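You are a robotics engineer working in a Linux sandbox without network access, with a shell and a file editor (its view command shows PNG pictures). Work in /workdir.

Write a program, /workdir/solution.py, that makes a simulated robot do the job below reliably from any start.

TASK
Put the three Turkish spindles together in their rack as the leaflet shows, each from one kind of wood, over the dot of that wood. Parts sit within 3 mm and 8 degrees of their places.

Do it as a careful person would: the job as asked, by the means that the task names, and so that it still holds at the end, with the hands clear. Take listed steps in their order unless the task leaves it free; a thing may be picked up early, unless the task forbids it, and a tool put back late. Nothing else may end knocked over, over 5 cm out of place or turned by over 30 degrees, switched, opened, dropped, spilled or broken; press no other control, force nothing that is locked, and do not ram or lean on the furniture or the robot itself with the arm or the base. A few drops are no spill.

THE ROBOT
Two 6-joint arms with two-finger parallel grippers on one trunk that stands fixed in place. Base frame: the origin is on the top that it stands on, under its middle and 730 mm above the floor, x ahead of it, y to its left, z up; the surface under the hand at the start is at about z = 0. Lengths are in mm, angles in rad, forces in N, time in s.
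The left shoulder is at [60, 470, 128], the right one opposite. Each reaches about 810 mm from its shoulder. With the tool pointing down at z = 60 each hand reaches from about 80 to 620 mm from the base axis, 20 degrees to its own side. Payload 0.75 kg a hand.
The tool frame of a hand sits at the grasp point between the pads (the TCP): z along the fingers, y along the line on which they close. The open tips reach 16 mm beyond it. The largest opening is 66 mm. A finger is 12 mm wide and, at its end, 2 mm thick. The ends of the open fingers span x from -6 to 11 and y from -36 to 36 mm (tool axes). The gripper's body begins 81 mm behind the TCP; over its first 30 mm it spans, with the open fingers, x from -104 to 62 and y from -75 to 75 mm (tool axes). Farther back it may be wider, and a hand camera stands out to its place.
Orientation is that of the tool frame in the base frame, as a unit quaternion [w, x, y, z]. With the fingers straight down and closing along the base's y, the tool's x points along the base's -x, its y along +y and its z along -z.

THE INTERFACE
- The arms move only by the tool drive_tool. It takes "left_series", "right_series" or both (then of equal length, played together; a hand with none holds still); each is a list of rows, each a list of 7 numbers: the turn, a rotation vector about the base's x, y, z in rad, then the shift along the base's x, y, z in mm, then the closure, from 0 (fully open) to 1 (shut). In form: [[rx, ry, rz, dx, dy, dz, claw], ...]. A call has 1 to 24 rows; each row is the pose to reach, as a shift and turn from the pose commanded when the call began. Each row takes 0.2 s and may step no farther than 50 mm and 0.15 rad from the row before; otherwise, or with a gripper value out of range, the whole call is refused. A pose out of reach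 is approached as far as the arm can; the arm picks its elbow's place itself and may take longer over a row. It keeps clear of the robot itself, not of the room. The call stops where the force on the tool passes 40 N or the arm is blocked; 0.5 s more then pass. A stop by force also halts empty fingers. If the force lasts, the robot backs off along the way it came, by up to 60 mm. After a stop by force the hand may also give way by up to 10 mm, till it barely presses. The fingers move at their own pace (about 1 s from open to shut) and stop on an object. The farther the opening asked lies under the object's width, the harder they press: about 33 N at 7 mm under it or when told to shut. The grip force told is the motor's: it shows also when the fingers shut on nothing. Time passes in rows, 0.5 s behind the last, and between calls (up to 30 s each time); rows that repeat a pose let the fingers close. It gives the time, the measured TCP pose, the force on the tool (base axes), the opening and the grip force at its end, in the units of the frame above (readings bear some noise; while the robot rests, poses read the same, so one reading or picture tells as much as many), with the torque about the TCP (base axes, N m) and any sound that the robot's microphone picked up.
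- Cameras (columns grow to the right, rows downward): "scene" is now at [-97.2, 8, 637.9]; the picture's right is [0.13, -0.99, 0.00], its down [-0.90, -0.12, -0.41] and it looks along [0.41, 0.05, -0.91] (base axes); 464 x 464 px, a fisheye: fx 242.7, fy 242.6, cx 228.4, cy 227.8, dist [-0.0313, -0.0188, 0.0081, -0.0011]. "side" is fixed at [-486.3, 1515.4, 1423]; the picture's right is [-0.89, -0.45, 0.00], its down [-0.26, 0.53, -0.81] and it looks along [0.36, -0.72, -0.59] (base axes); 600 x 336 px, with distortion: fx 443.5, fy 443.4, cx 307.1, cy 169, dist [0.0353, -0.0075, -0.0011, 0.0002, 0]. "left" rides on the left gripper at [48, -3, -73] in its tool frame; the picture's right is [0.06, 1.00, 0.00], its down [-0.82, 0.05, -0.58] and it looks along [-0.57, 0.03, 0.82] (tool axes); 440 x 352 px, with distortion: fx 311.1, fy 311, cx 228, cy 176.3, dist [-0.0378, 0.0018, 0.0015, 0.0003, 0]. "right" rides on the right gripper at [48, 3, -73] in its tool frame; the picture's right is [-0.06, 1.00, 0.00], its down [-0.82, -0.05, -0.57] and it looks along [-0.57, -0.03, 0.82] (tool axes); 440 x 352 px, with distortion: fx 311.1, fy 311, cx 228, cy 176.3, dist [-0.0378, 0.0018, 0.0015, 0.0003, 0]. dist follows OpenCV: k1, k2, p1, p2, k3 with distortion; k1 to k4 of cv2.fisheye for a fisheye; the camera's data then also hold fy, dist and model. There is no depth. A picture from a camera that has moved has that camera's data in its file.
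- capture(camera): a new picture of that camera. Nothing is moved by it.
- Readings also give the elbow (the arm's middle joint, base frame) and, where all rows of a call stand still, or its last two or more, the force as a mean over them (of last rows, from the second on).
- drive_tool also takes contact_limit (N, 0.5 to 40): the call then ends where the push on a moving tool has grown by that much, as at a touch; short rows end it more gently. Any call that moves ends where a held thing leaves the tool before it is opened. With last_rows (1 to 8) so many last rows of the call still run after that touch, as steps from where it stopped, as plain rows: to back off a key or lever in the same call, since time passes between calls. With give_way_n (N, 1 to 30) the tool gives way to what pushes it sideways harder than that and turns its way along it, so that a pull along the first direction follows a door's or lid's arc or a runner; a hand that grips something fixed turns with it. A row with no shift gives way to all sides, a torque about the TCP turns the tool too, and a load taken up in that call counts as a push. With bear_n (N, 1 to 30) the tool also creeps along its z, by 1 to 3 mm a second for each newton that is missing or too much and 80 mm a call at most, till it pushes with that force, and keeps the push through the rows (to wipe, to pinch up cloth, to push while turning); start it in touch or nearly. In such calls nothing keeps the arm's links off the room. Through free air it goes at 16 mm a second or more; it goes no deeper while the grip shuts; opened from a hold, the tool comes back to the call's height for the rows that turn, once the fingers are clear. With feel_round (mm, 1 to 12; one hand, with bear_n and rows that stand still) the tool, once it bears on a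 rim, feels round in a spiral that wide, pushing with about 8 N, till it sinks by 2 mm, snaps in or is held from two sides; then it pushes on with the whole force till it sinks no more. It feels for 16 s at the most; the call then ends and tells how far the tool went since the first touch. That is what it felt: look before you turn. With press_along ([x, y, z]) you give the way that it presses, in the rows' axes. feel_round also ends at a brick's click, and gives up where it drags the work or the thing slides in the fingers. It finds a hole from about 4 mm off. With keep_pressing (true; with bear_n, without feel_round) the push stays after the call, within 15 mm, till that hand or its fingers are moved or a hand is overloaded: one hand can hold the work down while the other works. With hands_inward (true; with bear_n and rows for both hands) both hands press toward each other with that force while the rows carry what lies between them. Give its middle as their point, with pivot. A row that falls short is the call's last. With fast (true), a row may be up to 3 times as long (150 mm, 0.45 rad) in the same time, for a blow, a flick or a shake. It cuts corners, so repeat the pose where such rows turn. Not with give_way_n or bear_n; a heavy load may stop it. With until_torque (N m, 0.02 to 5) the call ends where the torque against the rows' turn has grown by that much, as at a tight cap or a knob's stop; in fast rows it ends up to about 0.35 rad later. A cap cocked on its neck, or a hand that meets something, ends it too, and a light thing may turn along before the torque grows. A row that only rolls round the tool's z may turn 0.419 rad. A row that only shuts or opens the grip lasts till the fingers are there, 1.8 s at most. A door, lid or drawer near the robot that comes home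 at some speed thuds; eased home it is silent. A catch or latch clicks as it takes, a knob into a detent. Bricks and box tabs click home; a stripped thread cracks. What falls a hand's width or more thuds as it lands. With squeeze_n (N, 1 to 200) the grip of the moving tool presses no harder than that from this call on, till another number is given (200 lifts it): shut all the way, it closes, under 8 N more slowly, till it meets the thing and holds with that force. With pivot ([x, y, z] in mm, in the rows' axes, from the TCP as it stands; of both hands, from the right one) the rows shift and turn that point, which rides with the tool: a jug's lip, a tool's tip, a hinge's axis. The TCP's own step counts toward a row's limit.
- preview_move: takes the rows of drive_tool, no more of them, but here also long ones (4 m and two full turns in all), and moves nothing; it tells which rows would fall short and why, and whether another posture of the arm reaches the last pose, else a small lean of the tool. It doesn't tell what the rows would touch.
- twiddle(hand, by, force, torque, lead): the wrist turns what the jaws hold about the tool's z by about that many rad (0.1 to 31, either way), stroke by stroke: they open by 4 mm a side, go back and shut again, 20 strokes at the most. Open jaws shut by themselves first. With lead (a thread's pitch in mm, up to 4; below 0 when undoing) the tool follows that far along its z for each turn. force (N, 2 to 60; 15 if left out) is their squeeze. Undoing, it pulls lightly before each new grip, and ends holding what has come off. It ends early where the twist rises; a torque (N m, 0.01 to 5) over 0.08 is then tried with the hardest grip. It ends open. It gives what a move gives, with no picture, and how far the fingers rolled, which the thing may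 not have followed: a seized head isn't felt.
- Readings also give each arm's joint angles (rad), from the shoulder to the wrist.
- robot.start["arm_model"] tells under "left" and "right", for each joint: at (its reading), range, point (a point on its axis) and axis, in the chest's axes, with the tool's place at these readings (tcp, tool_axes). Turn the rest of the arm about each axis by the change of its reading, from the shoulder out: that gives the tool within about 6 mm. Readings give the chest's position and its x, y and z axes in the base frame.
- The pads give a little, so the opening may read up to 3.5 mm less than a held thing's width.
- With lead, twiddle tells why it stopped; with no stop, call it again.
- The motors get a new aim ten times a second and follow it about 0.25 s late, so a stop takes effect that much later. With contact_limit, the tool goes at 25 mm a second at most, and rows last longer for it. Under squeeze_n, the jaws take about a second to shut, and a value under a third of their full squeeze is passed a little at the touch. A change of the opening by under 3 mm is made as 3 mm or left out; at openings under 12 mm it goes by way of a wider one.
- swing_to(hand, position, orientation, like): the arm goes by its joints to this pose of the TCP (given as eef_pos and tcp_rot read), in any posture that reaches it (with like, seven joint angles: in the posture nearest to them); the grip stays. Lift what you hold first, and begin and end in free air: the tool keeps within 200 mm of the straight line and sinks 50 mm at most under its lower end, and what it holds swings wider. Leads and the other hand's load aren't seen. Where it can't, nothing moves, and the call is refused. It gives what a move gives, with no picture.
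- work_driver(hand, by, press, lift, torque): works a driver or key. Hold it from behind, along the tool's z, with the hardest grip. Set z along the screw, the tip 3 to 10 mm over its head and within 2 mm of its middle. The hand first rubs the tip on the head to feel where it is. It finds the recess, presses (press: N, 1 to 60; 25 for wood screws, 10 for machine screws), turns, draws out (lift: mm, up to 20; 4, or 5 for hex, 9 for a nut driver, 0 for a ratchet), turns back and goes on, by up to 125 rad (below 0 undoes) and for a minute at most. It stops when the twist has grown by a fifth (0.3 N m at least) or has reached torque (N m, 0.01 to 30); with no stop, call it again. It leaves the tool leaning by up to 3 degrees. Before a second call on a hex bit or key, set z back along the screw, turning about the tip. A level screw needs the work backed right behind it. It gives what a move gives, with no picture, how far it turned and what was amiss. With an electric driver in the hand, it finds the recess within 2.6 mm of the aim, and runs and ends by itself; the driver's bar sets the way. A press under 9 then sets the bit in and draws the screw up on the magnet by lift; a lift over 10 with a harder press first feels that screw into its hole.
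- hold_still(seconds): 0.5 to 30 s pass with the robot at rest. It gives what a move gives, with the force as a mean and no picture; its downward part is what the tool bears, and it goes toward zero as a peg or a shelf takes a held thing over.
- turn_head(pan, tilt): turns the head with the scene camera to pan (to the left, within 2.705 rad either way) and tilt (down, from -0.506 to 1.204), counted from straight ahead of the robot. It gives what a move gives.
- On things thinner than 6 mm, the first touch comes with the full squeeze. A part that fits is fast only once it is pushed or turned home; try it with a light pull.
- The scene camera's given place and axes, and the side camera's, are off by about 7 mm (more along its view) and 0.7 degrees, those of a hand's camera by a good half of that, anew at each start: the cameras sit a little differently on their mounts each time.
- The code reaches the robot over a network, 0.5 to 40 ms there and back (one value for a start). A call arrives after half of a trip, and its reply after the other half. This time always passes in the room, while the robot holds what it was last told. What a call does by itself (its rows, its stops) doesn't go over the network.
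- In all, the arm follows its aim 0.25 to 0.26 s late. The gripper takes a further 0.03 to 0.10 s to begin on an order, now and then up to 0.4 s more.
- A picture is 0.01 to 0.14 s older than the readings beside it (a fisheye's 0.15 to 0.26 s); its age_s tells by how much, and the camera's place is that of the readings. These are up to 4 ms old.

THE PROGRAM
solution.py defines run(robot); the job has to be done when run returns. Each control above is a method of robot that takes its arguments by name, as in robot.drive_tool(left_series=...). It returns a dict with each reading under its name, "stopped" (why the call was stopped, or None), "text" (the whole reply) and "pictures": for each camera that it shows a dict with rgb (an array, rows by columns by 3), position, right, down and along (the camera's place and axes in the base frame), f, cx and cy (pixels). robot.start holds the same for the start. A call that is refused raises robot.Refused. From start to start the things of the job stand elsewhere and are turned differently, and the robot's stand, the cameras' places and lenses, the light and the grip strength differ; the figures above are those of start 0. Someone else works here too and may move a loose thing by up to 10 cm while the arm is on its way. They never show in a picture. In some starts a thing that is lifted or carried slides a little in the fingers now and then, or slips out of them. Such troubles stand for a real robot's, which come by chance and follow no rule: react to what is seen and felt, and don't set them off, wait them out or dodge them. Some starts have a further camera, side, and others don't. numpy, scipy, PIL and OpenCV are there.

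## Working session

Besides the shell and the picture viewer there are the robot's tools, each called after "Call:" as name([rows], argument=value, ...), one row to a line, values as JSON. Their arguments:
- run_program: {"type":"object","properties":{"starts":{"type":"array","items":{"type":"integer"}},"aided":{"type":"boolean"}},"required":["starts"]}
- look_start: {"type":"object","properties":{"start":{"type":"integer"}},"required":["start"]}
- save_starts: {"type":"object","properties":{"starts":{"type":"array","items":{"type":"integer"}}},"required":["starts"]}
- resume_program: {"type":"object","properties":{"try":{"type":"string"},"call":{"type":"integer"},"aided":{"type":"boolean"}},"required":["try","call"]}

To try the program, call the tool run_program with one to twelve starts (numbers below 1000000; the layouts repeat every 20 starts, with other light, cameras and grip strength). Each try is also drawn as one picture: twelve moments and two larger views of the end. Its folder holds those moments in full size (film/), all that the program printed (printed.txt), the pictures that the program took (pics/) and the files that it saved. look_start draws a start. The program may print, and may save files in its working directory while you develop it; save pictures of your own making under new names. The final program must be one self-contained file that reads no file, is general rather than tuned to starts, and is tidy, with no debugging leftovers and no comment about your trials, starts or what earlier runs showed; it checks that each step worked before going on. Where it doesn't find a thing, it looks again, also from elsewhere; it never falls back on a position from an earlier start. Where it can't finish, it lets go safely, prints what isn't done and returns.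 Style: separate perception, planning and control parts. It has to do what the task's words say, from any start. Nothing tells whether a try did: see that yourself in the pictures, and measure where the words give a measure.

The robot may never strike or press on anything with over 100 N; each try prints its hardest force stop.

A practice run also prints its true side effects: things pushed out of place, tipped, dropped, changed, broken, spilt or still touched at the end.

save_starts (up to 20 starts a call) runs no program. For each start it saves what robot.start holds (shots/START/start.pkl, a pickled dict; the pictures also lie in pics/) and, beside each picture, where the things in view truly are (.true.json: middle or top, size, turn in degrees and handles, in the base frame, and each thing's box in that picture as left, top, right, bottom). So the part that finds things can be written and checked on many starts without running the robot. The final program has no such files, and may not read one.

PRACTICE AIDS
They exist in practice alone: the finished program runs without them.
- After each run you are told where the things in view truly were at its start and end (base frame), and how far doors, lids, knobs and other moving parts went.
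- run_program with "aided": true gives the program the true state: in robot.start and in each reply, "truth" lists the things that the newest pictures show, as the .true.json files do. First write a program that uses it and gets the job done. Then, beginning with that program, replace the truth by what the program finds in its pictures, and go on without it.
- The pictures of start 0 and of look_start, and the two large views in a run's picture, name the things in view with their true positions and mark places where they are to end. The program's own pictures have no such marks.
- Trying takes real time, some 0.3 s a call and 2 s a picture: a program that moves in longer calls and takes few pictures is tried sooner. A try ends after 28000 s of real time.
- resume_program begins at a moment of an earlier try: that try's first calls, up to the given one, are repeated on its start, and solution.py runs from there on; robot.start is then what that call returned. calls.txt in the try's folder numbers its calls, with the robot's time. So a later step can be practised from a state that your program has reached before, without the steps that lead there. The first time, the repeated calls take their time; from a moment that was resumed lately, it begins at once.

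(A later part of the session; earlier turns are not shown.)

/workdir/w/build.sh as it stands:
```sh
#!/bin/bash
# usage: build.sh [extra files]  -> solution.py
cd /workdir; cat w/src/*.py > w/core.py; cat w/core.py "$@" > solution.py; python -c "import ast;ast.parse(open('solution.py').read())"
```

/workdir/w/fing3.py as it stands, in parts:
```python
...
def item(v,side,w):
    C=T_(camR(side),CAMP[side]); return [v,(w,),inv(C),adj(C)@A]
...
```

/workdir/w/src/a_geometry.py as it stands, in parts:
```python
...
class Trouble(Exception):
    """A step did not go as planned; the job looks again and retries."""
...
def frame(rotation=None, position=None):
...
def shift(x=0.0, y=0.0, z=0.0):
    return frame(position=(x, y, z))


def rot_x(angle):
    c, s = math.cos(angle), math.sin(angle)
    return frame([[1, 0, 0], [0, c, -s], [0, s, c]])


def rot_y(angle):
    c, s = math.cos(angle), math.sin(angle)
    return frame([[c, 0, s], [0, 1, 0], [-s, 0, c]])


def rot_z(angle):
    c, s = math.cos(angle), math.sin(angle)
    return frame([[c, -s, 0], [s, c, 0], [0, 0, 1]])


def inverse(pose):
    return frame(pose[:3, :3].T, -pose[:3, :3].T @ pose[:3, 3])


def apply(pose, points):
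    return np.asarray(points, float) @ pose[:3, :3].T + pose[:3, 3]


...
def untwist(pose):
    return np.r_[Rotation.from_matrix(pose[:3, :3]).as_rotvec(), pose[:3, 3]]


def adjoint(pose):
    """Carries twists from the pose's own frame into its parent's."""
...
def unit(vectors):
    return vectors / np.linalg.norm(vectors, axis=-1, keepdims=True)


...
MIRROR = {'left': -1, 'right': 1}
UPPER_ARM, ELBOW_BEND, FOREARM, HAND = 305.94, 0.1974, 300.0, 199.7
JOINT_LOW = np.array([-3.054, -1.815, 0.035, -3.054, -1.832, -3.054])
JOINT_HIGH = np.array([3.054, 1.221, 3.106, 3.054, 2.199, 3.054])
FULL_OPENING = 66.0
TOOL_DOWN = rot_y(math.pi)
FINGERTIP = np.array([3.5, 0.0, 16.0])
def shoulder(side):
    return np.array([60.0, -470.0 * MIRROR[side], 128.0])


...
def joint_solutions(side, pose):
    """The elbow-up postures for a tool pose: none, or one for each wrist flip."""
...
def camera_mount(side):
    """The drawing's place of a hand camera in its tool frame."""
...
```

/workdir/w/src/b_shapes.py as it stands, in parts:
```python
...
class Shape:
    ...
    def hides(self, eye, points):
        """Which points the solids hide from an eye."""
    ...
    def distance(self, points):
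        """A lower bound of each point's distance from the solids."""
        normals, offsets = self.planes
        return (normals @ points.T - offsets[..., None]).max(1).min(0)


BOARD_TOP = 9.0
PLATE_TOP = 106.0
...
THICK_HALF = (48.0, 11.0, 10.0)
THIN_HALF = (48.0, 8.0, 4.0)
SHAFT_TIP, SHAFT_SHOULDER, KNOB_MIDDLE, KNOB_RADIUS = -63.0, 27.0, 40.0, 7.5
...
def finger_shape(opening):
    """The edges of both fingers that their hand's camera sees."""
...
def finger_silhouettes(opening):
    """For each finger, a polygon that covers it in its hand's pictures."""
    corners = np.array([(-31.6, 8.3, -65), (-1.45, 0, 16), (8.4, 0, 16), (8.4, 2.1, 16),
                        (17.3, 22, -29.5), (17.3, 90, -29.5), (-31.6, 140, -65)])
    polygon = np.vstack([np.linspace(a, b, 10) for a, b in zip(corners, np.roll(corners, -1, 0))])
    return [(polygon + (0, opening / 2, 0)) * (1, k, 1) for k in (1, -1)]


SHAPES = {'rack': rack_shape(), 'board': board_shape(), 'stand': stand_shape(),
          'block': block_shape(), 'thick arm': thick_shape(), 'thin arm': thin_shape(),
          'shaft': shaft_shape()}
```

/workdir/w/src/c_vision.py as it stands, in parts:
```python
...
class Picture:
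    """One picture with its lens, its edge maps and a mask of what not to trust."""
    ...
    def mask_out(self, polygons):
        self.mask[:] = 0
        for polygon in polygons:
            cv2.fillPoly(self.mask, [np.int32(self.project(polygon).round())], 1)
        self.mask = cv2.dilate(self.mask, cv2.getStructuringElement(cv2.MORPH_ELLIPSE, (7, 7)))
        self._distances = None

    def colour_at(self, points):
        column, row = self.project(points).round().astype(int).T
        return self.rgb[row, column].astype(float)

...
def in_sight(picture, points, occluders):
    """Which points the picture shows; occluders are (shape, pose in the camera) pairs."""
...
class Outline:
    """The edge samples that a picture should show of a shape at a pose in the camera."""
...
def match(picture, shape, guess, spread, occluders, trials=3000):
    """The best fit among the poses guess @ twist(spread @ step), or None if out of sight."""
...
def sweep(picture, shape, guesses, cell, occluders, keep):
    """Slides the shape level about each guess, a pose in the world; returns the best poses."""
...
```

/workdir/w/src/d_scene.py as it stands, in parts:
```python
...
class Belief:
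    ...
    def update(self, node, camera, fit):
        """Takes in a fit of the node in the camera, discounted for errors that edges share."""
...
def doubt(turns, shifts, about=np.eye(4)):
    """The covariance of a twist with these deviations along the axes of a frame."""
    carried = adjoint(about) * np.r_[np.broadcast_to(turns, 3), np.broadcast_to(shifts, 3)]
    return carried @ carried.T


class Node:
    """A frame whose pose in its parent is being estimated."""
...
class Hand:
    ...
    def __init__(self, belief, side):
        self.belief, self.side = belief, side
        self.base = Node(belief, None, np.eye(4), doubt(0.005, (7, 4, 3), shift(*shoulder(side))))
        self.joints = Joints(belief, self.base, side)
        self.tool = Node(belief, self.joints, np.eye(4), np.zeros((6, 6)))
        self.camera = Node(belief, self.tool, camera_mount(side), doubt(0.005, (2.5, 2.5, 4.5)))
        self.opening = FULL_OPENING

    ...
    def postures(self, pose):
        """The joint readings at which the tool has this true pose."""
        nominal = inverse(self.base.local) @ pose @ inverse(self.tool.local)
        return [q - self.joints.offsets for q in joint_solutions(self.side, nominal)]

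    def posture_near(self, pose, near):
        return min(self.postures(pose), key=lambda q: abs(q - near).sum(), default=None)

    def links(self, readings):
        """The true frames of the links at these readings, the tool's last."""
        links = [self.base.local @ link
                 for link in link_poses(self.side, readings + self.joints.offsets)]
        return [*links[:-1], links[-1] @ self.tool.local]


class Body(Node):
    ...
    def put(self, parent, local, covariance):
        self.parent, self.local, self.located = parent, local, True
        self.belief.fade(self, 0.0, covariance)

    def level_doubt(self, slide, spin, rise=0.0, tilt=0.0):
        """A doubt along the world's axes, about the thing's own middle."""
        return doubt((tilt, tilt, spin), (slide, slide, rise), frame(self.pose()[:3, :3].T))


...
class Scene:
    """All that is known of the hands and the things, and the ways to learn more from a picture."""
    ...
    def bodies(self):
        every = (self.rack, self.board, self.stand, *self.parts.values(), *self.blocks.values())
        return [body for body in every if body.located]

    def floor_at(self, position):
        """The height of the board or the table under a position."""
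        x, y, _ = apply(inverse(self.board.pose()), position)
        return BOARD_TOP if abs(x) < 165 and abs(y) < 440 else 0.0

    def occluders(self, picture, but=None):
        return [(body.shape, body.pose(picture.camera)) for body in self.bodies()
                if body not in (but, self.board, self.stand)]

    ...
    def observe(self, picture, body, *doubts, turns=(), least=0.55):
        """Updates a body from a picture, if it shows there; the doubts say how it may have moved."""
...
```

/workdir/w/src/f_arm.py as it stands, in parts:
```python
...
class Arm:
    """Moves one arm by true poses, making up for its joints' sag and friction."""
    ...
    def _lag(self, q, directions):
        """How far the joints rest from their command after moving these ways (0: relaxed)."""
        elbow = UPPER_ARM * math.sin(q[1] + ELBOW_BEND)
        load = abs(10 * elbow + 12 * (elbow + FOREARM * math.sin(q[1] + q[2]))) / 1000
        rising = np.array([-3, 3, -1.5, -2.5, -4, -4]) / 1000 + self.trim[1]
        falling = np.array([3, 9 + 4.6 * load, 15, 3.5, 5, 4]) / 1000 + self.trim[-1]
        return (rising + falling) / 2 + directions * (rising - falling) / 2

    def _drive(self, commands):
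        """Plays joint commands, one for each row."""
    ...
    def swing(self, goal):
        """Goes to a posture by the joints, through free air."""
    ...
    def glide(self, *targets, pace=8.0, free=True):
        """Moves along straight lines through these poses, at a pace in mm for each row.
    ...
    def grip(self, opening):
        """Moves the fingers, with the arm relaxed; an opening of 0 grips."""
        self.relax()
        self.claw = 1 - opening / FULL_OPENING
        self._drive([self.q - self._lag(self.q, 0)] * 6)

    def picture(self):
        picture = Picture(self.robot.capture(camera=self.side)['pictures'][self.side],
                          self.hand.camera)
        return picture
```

```bash
cd /workdir/w/src
python - <<'E'
s=open('d_scene.py').read()
s=s.replace('''        self.tool = Node(belief, self.joints, np.eye(4), np.zeros((6, 6)))
''','''        self.palm = Node(belief, self.joints, np.eye(4), doubt(0.003, (0.7, 0.7, 2.0)))
        self.tool = Node(belief, self.palm, np.eye(4), np.zeros((6, 6)))
''')
s=s.replace("nominal = inverse(self.base.local) @ pose @ inverse(self.tool.local)","nominal = inverse(self.base.local) @ pose @ inverse(self.palm.local @ self.tool.local)")
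s=s.replace("links[-1] @ self.tool.local]","links[-1] @ self.palm.local @ self.tool.local]")
s=s.rstrip('\n')+'''

    def search(self, picture, kind, guesses, cell, keep, rise=0.5):
        """Yields the places near the guesses where the picture shows a shape, the best first."""
        shape, found = SHAPES[kind], []
        for pose in sweep(picture, shape, guesses, cell, self.occluders(picture), keep):
            self.scout.put(self.world, pose, 0.0)
            spin = 0.0 if kind == 'shaft' and pose[2, 2] > 0.9 else 0.07
            covariance = self.scout.level_doubt(cell / 12, spin, rise, 0.002 + 0.004 * rise)
            fit = self.fit(picture, self.scout, shape, covariance)
            if fit and fit.amount >= 20:
                found.append((fit, pose, covariance))
        yield from sorted(found, key=lambda item: -item[0].score)

    def locate(self, picture, body, fit, pose, covariance):
        body.put(self.world, pose, covariance)
        self.belief.update(body, picture.camera, fit)

    def colours_of(self, picture, shape, pose, but=None):
        """The colours that a picture has along the middle of a shape at a pose in the camera."""
        points = apply(pose, shape.core)
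        return picture.colour_at(points[in_sight(picture, points, self.occluders(picture, but))])

    def search_furniture(self, picture, body):
        """Looks for the rack, the board or the leaflet stand all over the table."""
        xs = range(420, 661, 60) if body is self.stand else range(200, 441, 60)
        height = BOARD_TOP if body is self.rack else 0.0
        guesses = [shift(x, y, height) @ rot_z(math.radians(yaw)) for x in xs
                   for y in range(-240, 241, 60) for yaw in range(-24, 25, 4)]
        body.located = False
        for fit, pose, covariance in self.search(picture, body.kind, guesses, 60, 4, rise=0.3):
            if fit.support > 0.5:
                self.locate(picture, body, fit, pose, covariance)
                return True
        return False

'''
open('d_scene.py','w').write(s)
s=open('f_arm.py').read()
old=s[s.index("    def picture(self):"):]
new='''    def picture(self, masked=True):
        camera = self.hand.camera
        picture = Picture(self.robot.capture(camera=self.side)['pictures'][self.side], camera)
        if masked:
            picture.mask_out([apply(inverse(camera.local), polygon)
                              for polygon in finger_silhouettes(self.hand.opening)])
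        return picture

'''
open('f_arm.py','w').write(s.replace(old,new))
E
cat > e_plan.py <<'E'

# =============================================================================
# Planning
# =============================================================================

def box_spheres(x, y, z):
    """Spheres (x, y, z, radius) that cover a box with some millimetres to spare."""
    axes = [np.linspace(low + 7, high - 7, math.ceil((high - low - 14) / 18) + 1)
            for low, high in (x, y, z)]
    return [(*centre, 13.0) for centre in itertools.product(*axes)]


PALM_SPHERES = np.array([*box_spheres((-28, 28), (-75, 75), (-111, -81)),
                         *box_spheres((-104, -28), (-24, 24), (-125, -81)),
                         *box_spheres((28, 68), (-24, 24), (-111, -62)),
                         *((0, 0, z, 45) for z in (-135, -165, -200))])
FINGER_SPHERES = np.array([(x, y, 16 - back, 0.7 + 0.05 * back)
                           for back in (0, 4, 9, 15, 22, 30, 39, 49, 60, 72)
                           for x in np.linspace(-1.45 - 0.372 * back, 8.4 + 0.195 * back, 3)
                           for y in (0, 2.1 + 0.436 * back)])
FINGER_ROOM = 7.0


@dataclass
class Grasp:
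    """The tool's pose on a part, the width that it grips and how little it is liked."""
    tool: np.ndarray
    width: float
    cost: float
    approach: tuple = (0.0, 0.0, 1.0)

    @property
    def opening(self):
        return self.width + 2 * FINGER_ROOM


@dataclass
class Reach:
    """A posture that has a part at a pose; turn takes the part's frame to the grasp's."""
    cost: float
    posture: np.ndarray
    turn: np.ndarray


@dataclass
class Plan:
    """One pick and place. The goal is in the rack's frame or, for a relay, in the world's."""
    side: str
    grasp: Grasp
    pick: Reach
    place: Reach
    goal: np.ndarray
    relay: bool

    @property
    def cost(self):
        return self.grasp.cost + self.pick.cost + self.place.cost


def bar_grasp(half, along, depth, tilt, lean=0, cost=0.0):
    """Grips a bar across y from above, the fingertips down to a depth below its top."""
    tilt, lean = math.radians(tilt), math.radians(lean)
    height = half[2] - depth + 5 * abs(math.sin(tilt)) + (half[1] + FINGER_ROOM) * abs(math.sin(lean))
    tool = (shift(along, -height * math.tan(lean), height) @ rot_x(lean) @ rot_y(-tilt) @ TOOL_DOWN
            @ shift(*-FINGERTIP))
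    return Grasp(tool, 2 * half[1], cost + 2 * tilt ** 2 + 4 * abs(lean), tuple(rot_x(lean)[:3, 2]))


def final_grasps(kind):
    """The grasps in which a part can be put into the spindle."""
    if kind == 'thick arm':
        return [bar_grasp(THICK_HALF, along, 16, tilt, cost=abs(along) / 40)
                for along in (0, -8) for tilt in (0, 10, 20, 30, -10, -20)]
    if kind == 'thin arm':
        return [bar_grasp(THIN_HALF, -26, 6.8, tilt) for tilt in (0, 10, 20, 30)]
    return [Grasp(shift(z=KNOB_MIDDLE) @ rot_y(math.radians(tilt)) @ TOOL_DOWN
                  @ shift(-FINGERTIP[0], 0, beyond - FINGERTIP[2]), 2 * KNOB_RADIUS,
                  abs(tilt - 68) / 20 + (6 - beyond) / 3)
            for tilt in (62, 68, 74) for beyond in (6, 3.5)]


def relay_grasps(kind):
    """The grasps in which a part can be carried to a handier place on the table."""
    if kind == 'shaft':
        return []
    half, depth = (THICK_HALF, 16) if kind == 'thick arm' else (THIN_HALF, 6.8)
    leans = (0, 12, -12, 24, -24, 34, -34) if kind == 'thick arm' else (0,)
    return [bar_grasp(half, along, depth, tilt, lean, abs(along) / 40)
            for along in (0, -24, 24) for tilt in (0, 20, 40, -20, -40) for lean in leans]


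def symmetries(kind):
    if kind == 'shaft':
        return [rot_z(math.radians(spin)) for spin in range(0, 360, 10)]
    return [np.eye(4), rot_x(math.pi), rot_y(math.pi), rot_z(math.pi)]


def seat(kind, cradle):
    """A part's place in the rack's frame."""
    middle = shift(0, cradle, PLATE_TOP + THICK_HALF[2])
    return {'thick arm': middle @ rot_z(math.pi / 2), 'thin arm': middle,
            'shaft': middle @ shift(z=THICK_HALF[2] - SHAFT_SHOULDER)}[kind]


def posture_cost(q):
    """How ill a posture suits: near a joint's end, a straight wrist or a stretched elbow."""
    margin = min((q - JOINT_LOW).min(), (JOINT_HIGH - q).min())
    wrist, elbow = abs(q[4]), q[2] - ELBOW_BEND
    if margin < 0.12 or wrist < 0.25 or elbow < 0.55:
        return math.inf
    return (2 * max(0.5 - margin, 0) + 3 * max(0.6 - wrist, 0) + 2 * max(1.0 - elbow, 0)
            + 0.1 * abs(q[3]) + 0.05 * abs(q[5]))


class Planner:
    """Chooses grasps, viewpoints and ways that keep clear of all that the scene knows."""

    def __init__(self, scene):
        self.scene = scene

    def obstacles(self, *but):
        return [(body.shape, inverse(body.pose())) for body in self.scene.bodies() if body not in but]

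    @staticmethod
    def room(spheres, obstacles):
        """Each sphere's distance from the table and the obstacles, up to about 50 mm."""
        room = spheres[:, 2] - spheres[:, 3]
        for shape, back in obstacles:
            points = apply(back, spheres[:, :3])
            near = np.linalg.norm(points, axis=1) - spheres[:, 3] < shape.radius + 50
            if near.any():
                room[near] = np.minimum(room[near], shape.distance(points[near]) - spheres[near, 3])
        return room

    def clearance(self, hand, q, opening, obstacles, load=None):
        """The room round the fingers with their load, and round the rest of the arm."""
        links = hand.links(q)
        finger = FINGER_SPHERES + (0, opening / 2, 0, 0)
        near = [finger, finger * (1, -1, 1, 1)]
        if load is not None:
            points = apply(load.local, np.vstack([load.shape.corners[::2], load.shape.core]))
            near.append(np.c_[points, np.full(len(points), 2.0)])
        local = np.vstack([*near, PALM_SPHERES])
        forearm = np.c_[np.linspace(links[2][:3, 3], links[3][:3, 3], 7), np.full(7, 42.0)]
        room = self.room(np.vstack([np.c_[apply(links[-1], local[:, :3]), local[:, 3]], forearm]),
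                         obstacles)
        count = len(local) - len(PALM_SPHERES)
        return room[:count].min(), room[count:].min()

    def reach(self, hand, grasp, pose, turns, obstacles, before=()):
        """The best way to have a part at a pose in a grasp, and at shifts of it before."""
        options = []
        for turn in turns:
            tool = pose @ turn @ grasp.tool
            if tool[2, 2] < -0.15 and abs(tool[2, 1]) < 0.82:
                options += [(posture_cost(q), q, turn, tool) for q in hand.postures(tool)]
        best = None
        for cost, q, turn, tool in sorted(options, key=lambda option: option[0]):
            if cost >= (best.cost if best else math.inf):
                break
            postures = [q, *(hand.posture_near(shift(*offset) @ tool, q) for offset in before)]
            if any(posture is None for posture in postures):
                continue
            rooms = np.array([self.clearance(hand, posture, grasp.opening, obstacles)
                              for posture in postures])
            cost = max(map(posture_cost, postures)) + max(15 - rooms[:, 1].min(), 0) / 10
            if rooms.min() > 0 and cost < (best.cost if best else math.inf):
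                best = Reach(cost, q, turn)
        return best

    def pick_reach(self, hand, part, pose, grasp, obstacles):
        """The fingers must close level on a part that lies on the table."""
        turns = [turn for turn in symmetries(part.kind)
                 if abs((pose @ turn)[2, 1]) < (0.1 if part.kind == 'shaft' else 0.5)]
        return self.reach(hand, grasp, pose, turns, obstacles, [(0, 0, 25), (0, 0, 60)])

    def direct(self, part, pose, goal, places):
        """The best plan that takes a part from a pose straight into the spindle."""
        obstacles, best = self.obstacles(part), None
        for side, grasp, place in places:
            if best and grasp.cost + place.cost >= best.cost:
                break
            pick = self.pick_reach(self.scene.hands[side], part, pose, grasp, obstacles)
            if pick and (best is None or grasp.cost + place.cost + pick.cost < best.cost):
                best = Plan(side, grasp, pick, place, goal, False)
        return best

    def plan(self, part, goal):
        """Plans the next move of a part toward its seat, by way of the table if need be."""
        rack = self.scene.rack.pose()
        turns = [np.eye(4)] if part.kind == 'thin arm' else symmetries(part.kind)
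        before = {'thick arm': [(0, 0, 40)], 'shaft': [(0, 0, 50), (0, 0, 115)],
                  'thin arm': [rack[:3, 0] * -72, rack[:3, 0] * -72 + (0, 0, 40)]}[part.kind]
        obstacles = self.obstacles(part)
        places = [(side, grasp, self.reach(hand, grasp, rack @ goal, turns, obstacles, before))
                  for side, hand in self.scene.hands.items() for grasp in final_grasps(part.kind)]
        places = sorted((place for place in places if place[2]),
                        key=lambda place: place[1].cost + place[2].cost)
        direct = self.direct(part, part.pose(), goal, places)
        if direct and direct.cost < 2.5:
            return direct
        relay, cost = self.relay(part, goal, places)
        if direct and direct.cost < cost + 1.5:
            return direct
        if relay is None:
            raise Trouble(f'no hand can take the {part} where it lies')
        return relay

    def spots(self, part):
        """Free places on the table where a bar lies flat."""
        obstacles = self.obstacles(part, self.scene.board)
        half = THICK_HALF if part.kind == 'thick arm' else THIN_HALF
        outline = [(x, 0, 0) for x in np.linspace(-half[0], half[0], 7)]
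        for x, y, yaw in itertools.product((115, 210), (0, -70, 70, 150, 230), range(0, 180, 45)):
            pose = shift(x, y) @ rot_z(math.radians(yaw))
            floors = {self.scene.floor_at(apply(pose, (a, b, 0))) for a in (-50, 50) for b in (-30, 30)}
            pose = shift(z=max(floors) + half[2]) @ pose
            spheres = np.c_[apply(pose, outline) + (0, 0, 25), np.full(7, 10.0)]
            if len(floors) == 1 and self.room(spheres, obstacles).min() > 12:
                yield pose

    def relay(self, part, goal, places):
        """The best move to a spot from which a direct plan exists, and that plan's cost."""
        obstacles = self.obstacles(part)
        picks = [(side, grasp, self.pick_reach(hand, part, part.pose(), grasp, obstacles))
                 for side, hand in self.scene.hands.items() for grasp in relay_grasps(part.kind)]
        picks = sorted((pick for pick in picks if pick[2]),
                       key=lambda pick: pick[1].cost + pick[2].cost)[:8]
        best, best_cost, onward_cost = None, math.inf, math.inf
        for spot in self.spots(part) if picks else ():
            onward = self.direct(part, spot, goal, places)
            for side, grasp, pick in picks if onward else ():
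                place = self.reach(self.scene.hands[side], grasp, spot, symmetries(part.kind),
                                   obstacles, [(0, 0, 50)])
                if place:
                    plan = Plan(side, grasp, pick, place, spot, True)
                    if plan.cost + onward.cost < best_cost:
                        best, best_cost, onward_cost = plan, plan.cost + onward.cost, onward.cost
        return best, onward_cost

    def hover(self, hand, tool, near, load=None, least=45):
        """A pose above the tool's from which the arm can swing freely, with its posture."""
        obstacles, best = self.obstacles(load), None
        inward = unit((shoulder(hand.side) - tool[:3, 3]) * (1, 1, 0))
        for rise in (0, 35, 70, 105):
            for back in (0, 0.3, 0.6):
                pose = shift(*(inward * back * rise + (0, 0, least + rise))) @ tool
                q = hand.posture_near(pose, near)
                if q is not None and posture_cost(q) < math.inf:
                    room = min(self.clearance(hand, q, hand.opening, obstacles, load))
                    if room > 24:
                        return pose, q
                    if best is None or room > best[0]:
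                        best = room, pose, q
        if best is None:
            raise Trouble(f'the {hand.side} hand has no room to come and go')
        return best[1:]

    def route(self, hand, goal, load=None):
        """Postures to swing through on the way to a goal."""
        obstacles, start = self.obstacles(load), hand.joints.readings

        def room(q):
            return min(self.clearance(hand, q, hand.opening, obstacles, load))

        ends = [(q, room(q)) for q in (start, goal)]

        def free(a, b):
            for q in np.linspace(a, b, math.ceil(abs(a - b).max() / 0.05) + 2)[1:-1]:
                needed = min(30, *(end_room - 3 + 40 * abs(q - end).max() for end, end_room in ends))
                if room(q) < needed or hand.links(q)[-1][0, 3] < 60:
                    return False
            return True

        def raised(q, lift):
            return q - (0, lift, 0, 0, 0, 0)

        routes = [[], *([raised((start + goal) / 2, lift)] for lift in (0.15, 0.3)),
                  *([raised(start, lift), raised(goal, lift)] for lift in (0.15, 0.3, 0.45, 0.6))]
        for vias in routes:
            if all(free(a, b) for a, b in zip([start, *vias], [*vias, goal])):
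                return [*vias, goal]
        raise Trouble(f'the {hand.side} hand has no free way')

    def viewpoints(self, hand, points, distance, but=None):
        """Postures from which the hand's camera sees the points well, the best first."""
        target, obstacles, options = points.mean(0), self.obstacles(), []
        hiders = self.obstacles(but)
        sight = hand.camera.local[:3, :3] @ unit(np.array([0, -0.16, 1]))
        for azimuth, tilt in itertools.product(range(0, 360, 20), (-20, 0, 20)):
            tool = rot_z(math.radians(azimuth)) @ rot_y(-math.radians(tilt)) @ TOOL_DOWN
            eye = target - tool[:3, :3] @ sight * distance
            tool[:3, 3] = eye - tool[:3, :3] @ hand.camera.local[:3, 3]
            q = min(hand.postures(tool), key=posture_cost, default=None)
            if q is None or posture_cost(q) == math.inf or tool[0, 3] < 90:
                continue
            if min(self.clearance(hand, q, FULL_OPENING, obstacles)) > 28:
                hidden = np.zeros(len(points), bool)
                for shape, back in hiders:
                    hidden |= shape.hides(apply(back, eye), apply(back, points))
                options.append((posture_cost(q) + 6 * hidden.mean() + abs(tilt) / 100, q))
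        return sorted(options, key=lambda option: option[0])

E
cat > g_job.py <<'E'

# =============================================================================
# The job
# =============================================================================

class Job:
    def __init__(self, robot):
        self.robot = robot
        self.scene = Scene()
        self.planner = Planner(self.scene)
        self.arms = {side: Arm(robot, hand) for side, hand in self.scene.hands.items()}
        self.head = Node(self.scene.belief, None, np.eye(4), doubt(0.012, (6, 6, 10)))
        self.head_aimed = False

    # ----- moving about -----

    def travel(self, arm, posture, load=None):
        for other in self.arms.values():
            if other is not arm:
                self.park(other)
        for q in self.planner.route(arm.hand, posture, load):
            arm.swing(q)

    def park(self, arm):
        pose = shift(260, -440 * MIRROR[arm.side], 300) @ TOOL_DOWN
        posture = joint_solutions(arm.side, pose)[0]
        if abs(arm.q - posture).max() > 0.1:
            for q in self.planner.route(arm.hand, posture):
                arm.swing(q)

    # ----- looking -----

    def overview(self):
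        """A picture from the head, with both arms out of the way."""
        for arm in self.arms.values():
            self.park(arm)
        if not self.head_aimed:
            self.robot.turn_head(pan=0.0, tilt=0.95)
        data = self.robot.capture(camera='scene')['pictures']['scene']
        if not self.head_aimed:
            axes = Rotation.from_matrix(np.c_[data['right'], data['down'], data['along']])
            self.head.local, self.head_aimed = frame(axes.as_matrix(), data['position']), True
        return Picture(data, self.head)

    def get_to_know_hand(self, arm):
        """Learns the camera's place from the fingers, then the arm's errors from the rack."""
        scene, hand = self.scene, arm.hand
        for opening in (66, 46, 26, 66):
            arm.grip(opening)
            scene.calibrate(arm.picture(masked=False), hand)
        seen = []
        for y in (120, 0, 120, 40):
            points = apply(scene.rack.pose(), [(0, -y * MIRROR[arm.side], PLATE_TOP + 1)])
            options = self.planner.viewpoints(hand, points, 200)
            _, posture = min(options, key=lambda option: option[0] - min(
                [np.linalg.norm((option[1] - q) * (1, 1, 1, 1, 1, 0.5)) for q in seen], default=0))
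            self.travel(arm, posture)
            seen.append(posture)
            scene.observe(arm.picture(), scene.rack)

E
cd ..; cat > dev.py <<'E'


# ---------------- development harness ----------------
import pickle, time, traceback
np.set_printoptions(precision=2, suppress=True, linewidth=200)
LOG = []; SHOT = [0]
class Recorder:
    def __init__(self, robot):
        self._r = robot; self.start = robot.start; self.Refused = robot.Refused; self.truth = {}; self.last = robot.start
        LOG.append(('start', {}, robot.start)); self._truth(robot.start)
    def _truth(self, r):
        for t in r.get('truth') or []: self.truth[t['name']] = t
    def __getattr__(self, name):
        def call(**kw):
            try: r = getattr(self._r, name)(**kw)
            except self.Refused as e:
                LOG.append((name, kw, None)); print('REFUSED', name, e); raise
            LOG.append((name, kw, r)); self._truth(r)
            if name != 'capture': self.last = r
            if r.get('stopped'): print('STOPPED', r['stopped'])
            return r
        return call
def overlay(picture, shape, fit, occ, label, fname=None):
    im = cv2.resize(picture.rgb[..., ::-1], None, fx=1.5, fy=1.5, interpolation=cv2.INTER_CUBIC)
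    if fit is not None:
        o = Outline(picture, shape, fit.pose, occ)
        for u in o.pixels: cv2.circle(im, tuple(np.int32(((u + .5) * 1.5 - .5) * 16)), 11, (0, 255, 0), -1, cv2.LINE_AA, 4)
    cv2.putText(im, label, (4, im.shape[0] - 8), 0, 0.55, (0, 255, 255), 1, cv2.LINE_AA)
    cv2.imwrite(fname or f'o{len(LOG):04d}_{SHOT[0]}.jpg', im); SHOT[0] += 1
def dump(): pickle.dump(LOG, open('log.pkl', 'wb'))
E
cat > exp1.py <<'E'
def run(robot):
    robot = Recorder(robot); job = Job(robot); sc = job.scene
    cal = Scene.calibrate
    def calibrate(self, picture, hand):
        f = match(picture, finger_shape(hand.opening), inverse(camera_mount(hand.side)), adjoint(camera_mount(hand.side)) @ np.diag([.002]*3+[4,4,7]), [], 8000)
        print(hand.side, hand.opening, 'sup %.2f' % f.support, untwist(inverse(camera_mount(hand.side)) @ inverse(f.pose)) * [1000,1000,1000,1,1,1], cal(self, picture, hand))
    Scene.calibrate = calibrate
    try:
        p = job.overview()
        for b in (sc.rack, sc.board, sc.stand):
            t = time.time(); print(b, sc.search_furniture(p, b), untwist(b.pose()), round(time.time() - t, 1))
        for arm in job.arms.values():
            job.get_to_know_hand(arm)
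            print(arm.side, arm.hand.joints.offsets * 1000, 'palm', untwist(arm.hand.palm.local), 'cam', untwist(inverse(camera_mount(arm.side)) @ arm.hand.camera.local))
            sg = -MIRROR[arm.side]
            for x, y in ((200, 100), (200, 330), (440, 330), (440, 100)):
                o = job.planner.viewpoints(arm.hand, np.array([[x, y * sg, 20.]]), 300)
                if not o: print('no view', x, y); continue
                job.travel(arm, o[0][1]); arm.picture(); LOG.append(('state', {}, pickle.dumps((arm.side, arm.hand.camera.pose(), arm.hand.camera.local, sc.rack.pose(), sc.board.pose(), sc.stand.pose()))))
            if arm.side == 'right':
                # touch test and settling test
                T = shift(120, -120, 60) @ rot_z(0.8) @ TOOL_DOWN
                job.travel(arm, min(arm.hand.postures(shift(z=100) @ T), key=posture_cost)); arm.glide(T, pace=20)
                for d in ((0,0,-20),(1,0,-20),(1,1,-20),(1,1,-21),(0,0,-20),(0.5,0,-20),(0.5,-3,-19)):
                    G = shift(*d) @ T; e = []
                    for k in range(4): arm.glide(G); e.append((arm.pose()[:3, 3] - G[:3, 3]).round(1))
                    print(d, *e)
                for z in range(8, -10, -2):
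                    arm.glide(shift(z=z + 16 - 60) @ T, free=False); print(z, apply(arm.pose(), [(3.5, 33, 16), (3.5, -33, 16)])[:, 2], robot.last['right_ft_force'])
                arm.glide(shift(z=100) @ T, pace=20)
        print(untwist(sc.rack.pose()), robot.truth['spindle rack']['centre'])
    except Exception: traceback.print_exc(file=__import__('sys').stdout)
    dump()
E
./build.sh w/dev.py w/exp1.py
```

```text
(no output)
```

Call:
run_program(starts=[5], aided=true)

```text
start 5: the program ran to its end; ended at 133 s after 101 calls; force stops 0; side effects: none; picture: runs/008_start5/film.png
truly, at the start (base frame, mm): walnut thick arm middle [438.0, 268.0, 19.0], turned 90.0 degrees; walnut thin arm middle [275.0, -360.0, 19.0], turned -90.0 degrees; walnut shaft middle [406.0, -314.0, 72.0], turned -90.0 degrees; padauk thick arm middle [445.0, 25.0, 19.0], turned 2.0 degrees; padauk thin arm middle [275.0, -260.0, 19.0], turned -90.0 degrees; padauk shaft middle [404.0, -374.0, 72.0], turned -90.0 degrees; maple thick arm middle [259.0, 297.0, 19.0], turned 48.0 degrees; maple thin arm middle [275.0, -310.0, 19.0], turned -90.0 degrees; maple shaft middle [406.0, -254.0, 72.0], turned -90.0 degrees; spindle rack middle [315.0, -30.0, 68.0], turned -90.0 degrees; spindle rack kit board middle [335.0, -30.0, 27.0], turned -90.0 degrees; spindle rack leaflet middle [621.0, -30.0, 213.0], turned -90.0 degrees
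truly, at the end (base frame, mm): walnut thick arm middle [438.0, 268.0, 19.0], turned 90.0 degrees; walnut thin arm middle [275.0, -360.0, 19.0], turned -90.0 degrees; walnut shaft middle [406.0, -314.0, 72.0], turned -90.0 degrees; padauk thick arm middle [445.0, 25.0, 19.0], turned 2.0 degrees; padauk thin arm middle [275.0, -260.0, 19.0], turned -90.0 degrees; padauk shaft middle [404.0, -374.0, 72.0], turned -90.0 degrees; maple thick arm middle [259.0, 297.0, 19.0], turned 48.0 degrees; maple thin arm middle [275.0, -310.0, 19.0], turned -90.0 degrees; maple shaft middle [406.0, -254.0, 72.0], turned -90.0 degrees; spindle rack middle [315.0, -30.0, 68.0], turned -90.0 degrees; spindle rack kit board middle [335.0, -30.0, 27.0], turned -90.0 degrees
rack True [ -0.     0.     0.   308.45 -25.77   9.  ] 2.5
board True [ -0.     0.     0.   327.15 -28.77  -0.  ] 0.6
stand True [ -0.     0.     0.   428.33 -37.5    0.  ] 0.5
left 66.0 sup 0.86 [ 3.74 -1.39 -1.05 -1.02  2.9  -3.3 ] True
left 46.0 sup 0.86 [ 4.05 -1.17 -1.38 -1.    2.96 -3.38] True
left 25.9 sup 0.86 [ 4.69 -0.55 -2.01 -1.04  2.97 -3.15] True
left 66.0 sup 0.86 [ 3.83 -1.43 -1.03 -1.02  2.9  -3.3 ] True
left [  5.5    2.83  -2.77  -4.79 -10.74 -54.11] palm [ 0.   -0.    0.    0.16  0.28 -0.44] cam [ 0.01 -0.   -0.   -0.82  3.1  -3.37]
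right 66.0 sup 0.86 [ 3.66 -1.51 -0.46  1.89 -1.08 -4.08] True
right 46.0 sup 0.86 [ 4.77 -2.09 -0.05  1.94 -0.94 -4.22] True
right 25.9 sup 0.85 [ 5.07 -1.99  0.16  1.91 -0.95 -4.05] True
right 66.0 sup 0.85 [ 3.71 -1.44 -0.5   1.88 -1.08 -4.08] True
right [ 29.64   7.15  -5.34 -87.09 -26.17  10.84] palm [-0.   -0.    0.    0.03 -0.22 -0.18] cam [ 0.01 -0.   -0.    1.91 -0.85 -4.15]
(0, 0, -20) [ 0.8  0.3 -0.6] [-0.4  0.2  0.5] [ 0.8 -0.3  0.4] [0.6 0.1 0.7]
(1, 0, -20) [-0.6  0.3 -0.5] [-0.4  0.1 -0.4] [-0.1  0.1 -0.1] [ 1.2 -0.2  0.4]
(1, 1, -20) [-0.4  2.7  0.9] [ 0.1 -1.6 -0.2] [-0.3 -0.3 -0.5] [0.5 0.2 0.3]
(1, 1, -21) [0.8 0.3 1.1] [0.4 0.4 0.9] [ 1.   1.  -0.5] [-0.5  0.4 -0.6]
(0, 0, -20) [-0.  -0.2 -0.5] [-0.6  0.7 -0.4] [-0.4  0.3 -0.8] [ 0.5 -0.3 -0.5]
(0.5, 0, -20) [0.1 1.1 1.2] [-0.5 -1.4 -0.3] [-0.1 -0.4 -0.5] [-0.2 -0.5 -0.2]
(0.5, -3, -19) [-0.8 -1.   1.3] [ 0.4 -0.4  1.2] [-0.5 -0.3  0.1] [0.2 0.8 0.1]
8 [6.81 6.74] [-0.1, -2.4, 3.5]
6 [4.99 5.08] [-2.8, -10.8, 1.2]
4 [5.16 4.9 ] [3.8, 14.3, -3.8]
2 [3.01 2.85] [-2.7, -9.3, 4.0]
0 [1.06 0.97] [-1.6, -3.4, 11.0]
-2 [1.11 0.9 ] [1.2, -0.4, 18.3]
-4 [1.11 0.94] [0.3, 3.0, 22.7]
-6 [1.07 0.77] [-0.5, -2.8, 27.3]
-8 [1.07 0.77] [-3.1, -11.2, 30.9]
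[  0.     0.     0.   311.01 -29.36   9.  ] [315.0, -30.0, 68.0]
```

```bash
cd /workdir/w; cat > exp2.py <<'E'
def run(robot):
    robot = Recorder(robot); job = Job(robot); out = []
    arm = job.arms['right']; job.park(job.arms['left'])
    T = shift(290, -80, 190) @ TOOL_DOWN
    q0 = min(arm.hand.postures(T), key=posture_cost); arm.swing(q0)
    mid = q0 - arm._lag(q0, 0); amp = np.array([12, 30, 22, 14, 16, 16]) / 1000
    def go(tag, cs):
        arm._drive(cs); out.append((tag, robot.last['time_s'], cs[-1] - q0, arm.q - q0, np.delete(robot.last['right_joint angles'], 2) - q0, cs[0] - q0))
    go('init', [mid - amp * 1.5] * 5)
    for k in np.linspace(-1, 1, 41): go('up', [mid + amp * k] * 3)
    for k in np.linspace(1, -1, 41): go('down', [mid + amp * k] * 3)
    for rep in range(3):
        for sg in (1, -1):
            go('jump', [mid + sg * amp * (0.8 + 0.1 * rep)])
            for i in range(4): go('hold', [mid + sg * amp * (0.8 + 0.1 * rep)])
            c = arm.q - arm._lag(arm.q, 0)
            for i in range(3): go('relax', [c])
    pickle.dump(out, open('id.pkl', 'wb'))
E
./build.sh w/dev.py w/exp2.py
```

```text
(no output)
```

Call:
run_program(starts=[5], aided=true)

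```text
start 5: the program ran to its end; ended at 133 s after 133 calls; force stops 0; side effects: none; picture: runs/009_start5/film.png
truly, at the start (base frame, mm): walnut thick arm middle [438.0, 268.0, 19.0], turned 90.0 degrees; walnut thin arm middle [275.0, -360.0, 19.0], turned -90.0 degrees; walnut shaft middle [406.0, -314.0, 72.0], turned -90.0 degrees; padauk thick arm middle [445.0, 25.0, 19.0], turned 2.0 degrees; padauk thin arm middle [275.0, -260.0, 19.0], turned -90.0 degrees; padauk shaft middle [404.0, -374.0, 72.0], turned -90.0 degrees; maple thick arm middle [259.0, 297.0, 19.0], turned 48.0 degrees; maple thin arm middle [275.0, -310.0, 19.0], turned -90.0 degrees; maple shaft middle [406.0, -254.0, 72.0], turned -90.0 degrees; spindle rack middle [315.0, -30.0, 68.0], turned -90.0 degrees; spindle rack kit board middle [335.0, -30.0, 27.0], turned -90.0 degrees; spindle rack leaflet middle [621.0, -30.0, 213.0], turned -90.0 degrees
truly, at the end (base frame, mm): walnut thick arm middle [438.0, 268.0, 19.0], turned 90.0 degrees; walnut thin arm middle [275.0, -360.0, 19.0], turned -90.0 degrees; walnut shaft middle [406.0, -314.0, 72.0], turned -90.0 degrees; padauk thick arm middle [445.0, 25.0, 19.0], turned 2.0 degrees; padauk thin arm middle [275.0, -260.0, 19.0], turned -90.0 degrees; padauk shaft middle [404.0, -374.0, 72.0], turned -90.0 degrees; maple thick arm middle [259.0, 297.0, 19.0], turned 48.0 degrees; maple thin arm middle [275.0, -310.0, 19.0], turned -90.0 degrees; maple shaft middle [406.0, -254.0, 72.0], turned -90.0 degrees; spindle rack middle [315.0, -30.0, 68.0], turned -90.0 degrees; spindle rack kit board middle [335.0, -30.0, 27.0], turned -90.0 degrees; spindle rack leaflet middle [621.0, -30.0,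 213.0], turned -90.0 degrees
```

```bash
cd /workdir/w; cat > plot.py <<'E'
import numpy as np,cv2
def plot(series,size=(480,300),title=''):
    im=np.full((size[1],size[0],3),255,np.uint8); al=np.vstack([np.c_[x,y] for x,y,_ in series]); lo,hi=al.min(0),al.max(0)+1e-9
    f=lambda p:np.int32(np.c_[30+(p[:,0]-lo[0])/(hi[0]-lo[0])*(size[0]-40),size[1]-20-(p[:,1]-lo[1])/(hi[1]-lo[1])*(size[1]-40)])
    for x,y,c in series:
        P=f(np.c_[x,y]); cv2.polylines(im,[P],False,c,1,cv2.LINE_AA)
        for p in P: cv2.circle(im,tuple(p),2,c,-1)
    cv2.putText(im,f'{title} x {lo[0]:.1f}..{hi[0]:.1f} y {lo[1]:.1f}..{hi[1]:.1f}',(4,12),0,.42,(0,0,0),1); return im
E
python - <<'E'
import pickle,numpy as np,cv2,glob
from plot import plot
np.set_printoptions(precision=1,suppress=True,linewidth=200)
o=pickle.load(open(sorted(glob.glob('../runs/*/id.pkl'))[-1],'rb'))
S=[r for r in o if r[0] in('up','down')]; c=np.array([r[2] for r in S])*1000; q=np.array([r[3] for r in S])*1000; j=np.array([r[4] for r in S])*1000
ims=[plot([(c[:,i],q[:,i],(255,0,0)),(c[:,i],j[:,i],(0,0,255))],title=f'j{i}') for i in range(6)]
cv2.imwrite('a.png',np.vstack([np.hstack(ims[:3]),np.hstack(ims[3:])]))
for r in o[83:83+24]: print(r[0].ljust(6),round(r[1],1),r[2]*1000,r[3]*1000,(r[3]-r[2])*1000)
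E
```

```text
jump   98.3 [ 9.6  2.  10.9 10.7 12.3 12.8] [ 9.   1.5 18.6  5.2 -0.9 12.9] [ -0.6  -0.5   7.7  -5.5 -13.2   0.1]
hold   99.1 [ 9.6  2.  10.9 10.7 12.3 12.8] [ 9.4  5.1 17.2  6.6  2.3 13.3] [ -0.2   3.1   6.4  -4.1 -10.    0.5]
hold   99.8 [ 9.6  2.  10.9 10.7 12.3 12.8] [ 9.5  4.6 18.9  6.6  1.  13.4] [ -0.1   2.6   8.1  -4.1 -11.3   0.6]
hold   100.5 [ 9.6  2.  10.9 10.7 12.3 12.8] [ 9.8  3.9 20.6  6.7  0.  13.6] [  0.2   1.9   9.8  -4.  -12.3   0.8]
hold   101.3 [ 9.6  2.  10.9 10.7 12.3 12.8] [10.6  4.9 20.2  5.7  1.2 14.5] [  1.    2.9   9.3  -5.  -11.1   1.7]
relax  102.0 [ 10.6 -17.2  13.4   5.2   0.7  14.5] [ 9.7  4.5 22.   6.6 -2.  13.5] [-0.9 21.7  8.6  1.5 -2.7 -0.9]
relax  102.8 [ 10.6 -17.2  13.4   5.2   0.7  14.5] [ 9.7  4.5 22.4  6.6 -2.3 13.5] [-0.9 21.7  8.9  1.5 -3.  -0.9]
relax  103.5 [ 10.6 -17.2  13.4   5.2   0.7  14.5] [ 9.9  4.4 22.6  6.7 -2.4 13.7] [-0.7 21.5  9.2  1.5 -3.1 -0.8]
jump   104.3 [ -9.6 -46.  -24.4 -11.7 -13.3 -12.8] [ -5.8  -2.5 -12.9  -7.9 -10.3 -11.7] [ 3.8 43.5 11.4  3.8  3.   1.1]
hold   105.1 [ -9.6 -46.  -24.4 -11.7 -13.3 -12.8] [ -6.8  -5.4 -12.8  -9.2 -13.  -12.7] [ 2.8 40.6 11.6  2.5  0.3  0.1]
hold   105.8 [ -9.6 -46.  -24.4 -11.7 -13.3 -12.8] [ -7.   -5.2 -13.8  -9.2 -12.2 -12.9] [ 2.6 40.8 10.6  2.5  1.1 -0.1]
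hold   106.6 [ -9.6 -46.  -24.4 -11.7 -13.3 -12.8] [ -6.9  -4.9 -15.3  -9.2 -11.1 -12.8] [ 2.7 41.1  9.1  2.5  2.2 -0. ]
hold   107.3 [ -9.6 -46.  -24.4 -11.7 -13.3 -12.8] [ -6.4  -4.9 -16.8 -10.9 -10.5 -12.4] [ 3.2 41.1  7.5  0.8  2.8  0.4]
relax  108.0 [ -6.4 -26.9 -23.6 -11.4 -11.  -12.4] [ -6.6  -5.6 -16.2  -9.9 -12.2 -12.6] [-0.2 21.3  7.4  1.5 -1.2 -0.2]
relax  108.8 [ -6.4 -26.9 -23.6 -11.4 -11.  -12.4] [ -6.6  -5.6 -16.2  -9.9 -12.2 -12.6] [-0.2 21.3  7.4  1.5 -1.2 -0.2]
relax  109.5 [ -6.4 -26.9 -23.6 -11.4 -11.  -12.4] [ -5.9  -6.4 -15.3 -11.6 -13.3 -11.8] [ 0.5 20.5  8.3 -0.2 -2.4  0.5]
jump   110.2 [10.8  5.  13.1 12.1 13.9 14.4] [ 8.9 -2.8 21.5  7.4  8.6 12.8] [-1.9 -7.8  8.4 -4.7 -5.3 -1.6]
hold   111.0 [10.8  5.  13.1 12.1 13.9 14.4] [ 8.  -2.2 26.3  9.8  6.9 11.8] [-2.8 -7.2 13.3 -2.3 -7.  -2.6]
hold   111.7 [10.8  5.  13.1 12.1 13.9 14.4] [ 7.9 -0.3 24.2 10.6  9.8 13.7] [-2.9 -5.3 11.2 -1.5 -4.1 -0.7]
hold   112.5 [10.8  5.  13.1 12.1 13.9 14.4] [ 8.  -0.5 24.8 10.6  9.4 13.8] [-2.8 -5.5 11.8 -1.5 -4.5 -0.6]
hold   113.2 [10.8  5.  13.1 12.1 13.9 14.4] [ 8.1 -1.  26.2 10.6  8.5 13.9] [-2.7 -6.  13.2 -1.5 -5.4 -0.5]
relax  113.9 [  8.1 -23.   19.5  10.1   8.   13.9] [ 8.2  0.8 26.7 10.3 10.8 14. ] [ 0.1 23.8  7.2  0.2  2.8  0.1]
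relax  114.7 [  8.1 -23.   19.5  10.1   8.   13.9] [ 8.1  0.5 27.1 10.3 10.6 13.9] [-0.1 23.4  7.7  0.2  2.6 -0.1]
relax  115.4 [  8.1 -23.   19.5  10.1   8.   13.9] [ 8.1 -0.  27.9 10.3 10.3 13.9] [ 0.  22.9  8.4  0.2  2.3  0. ]
```

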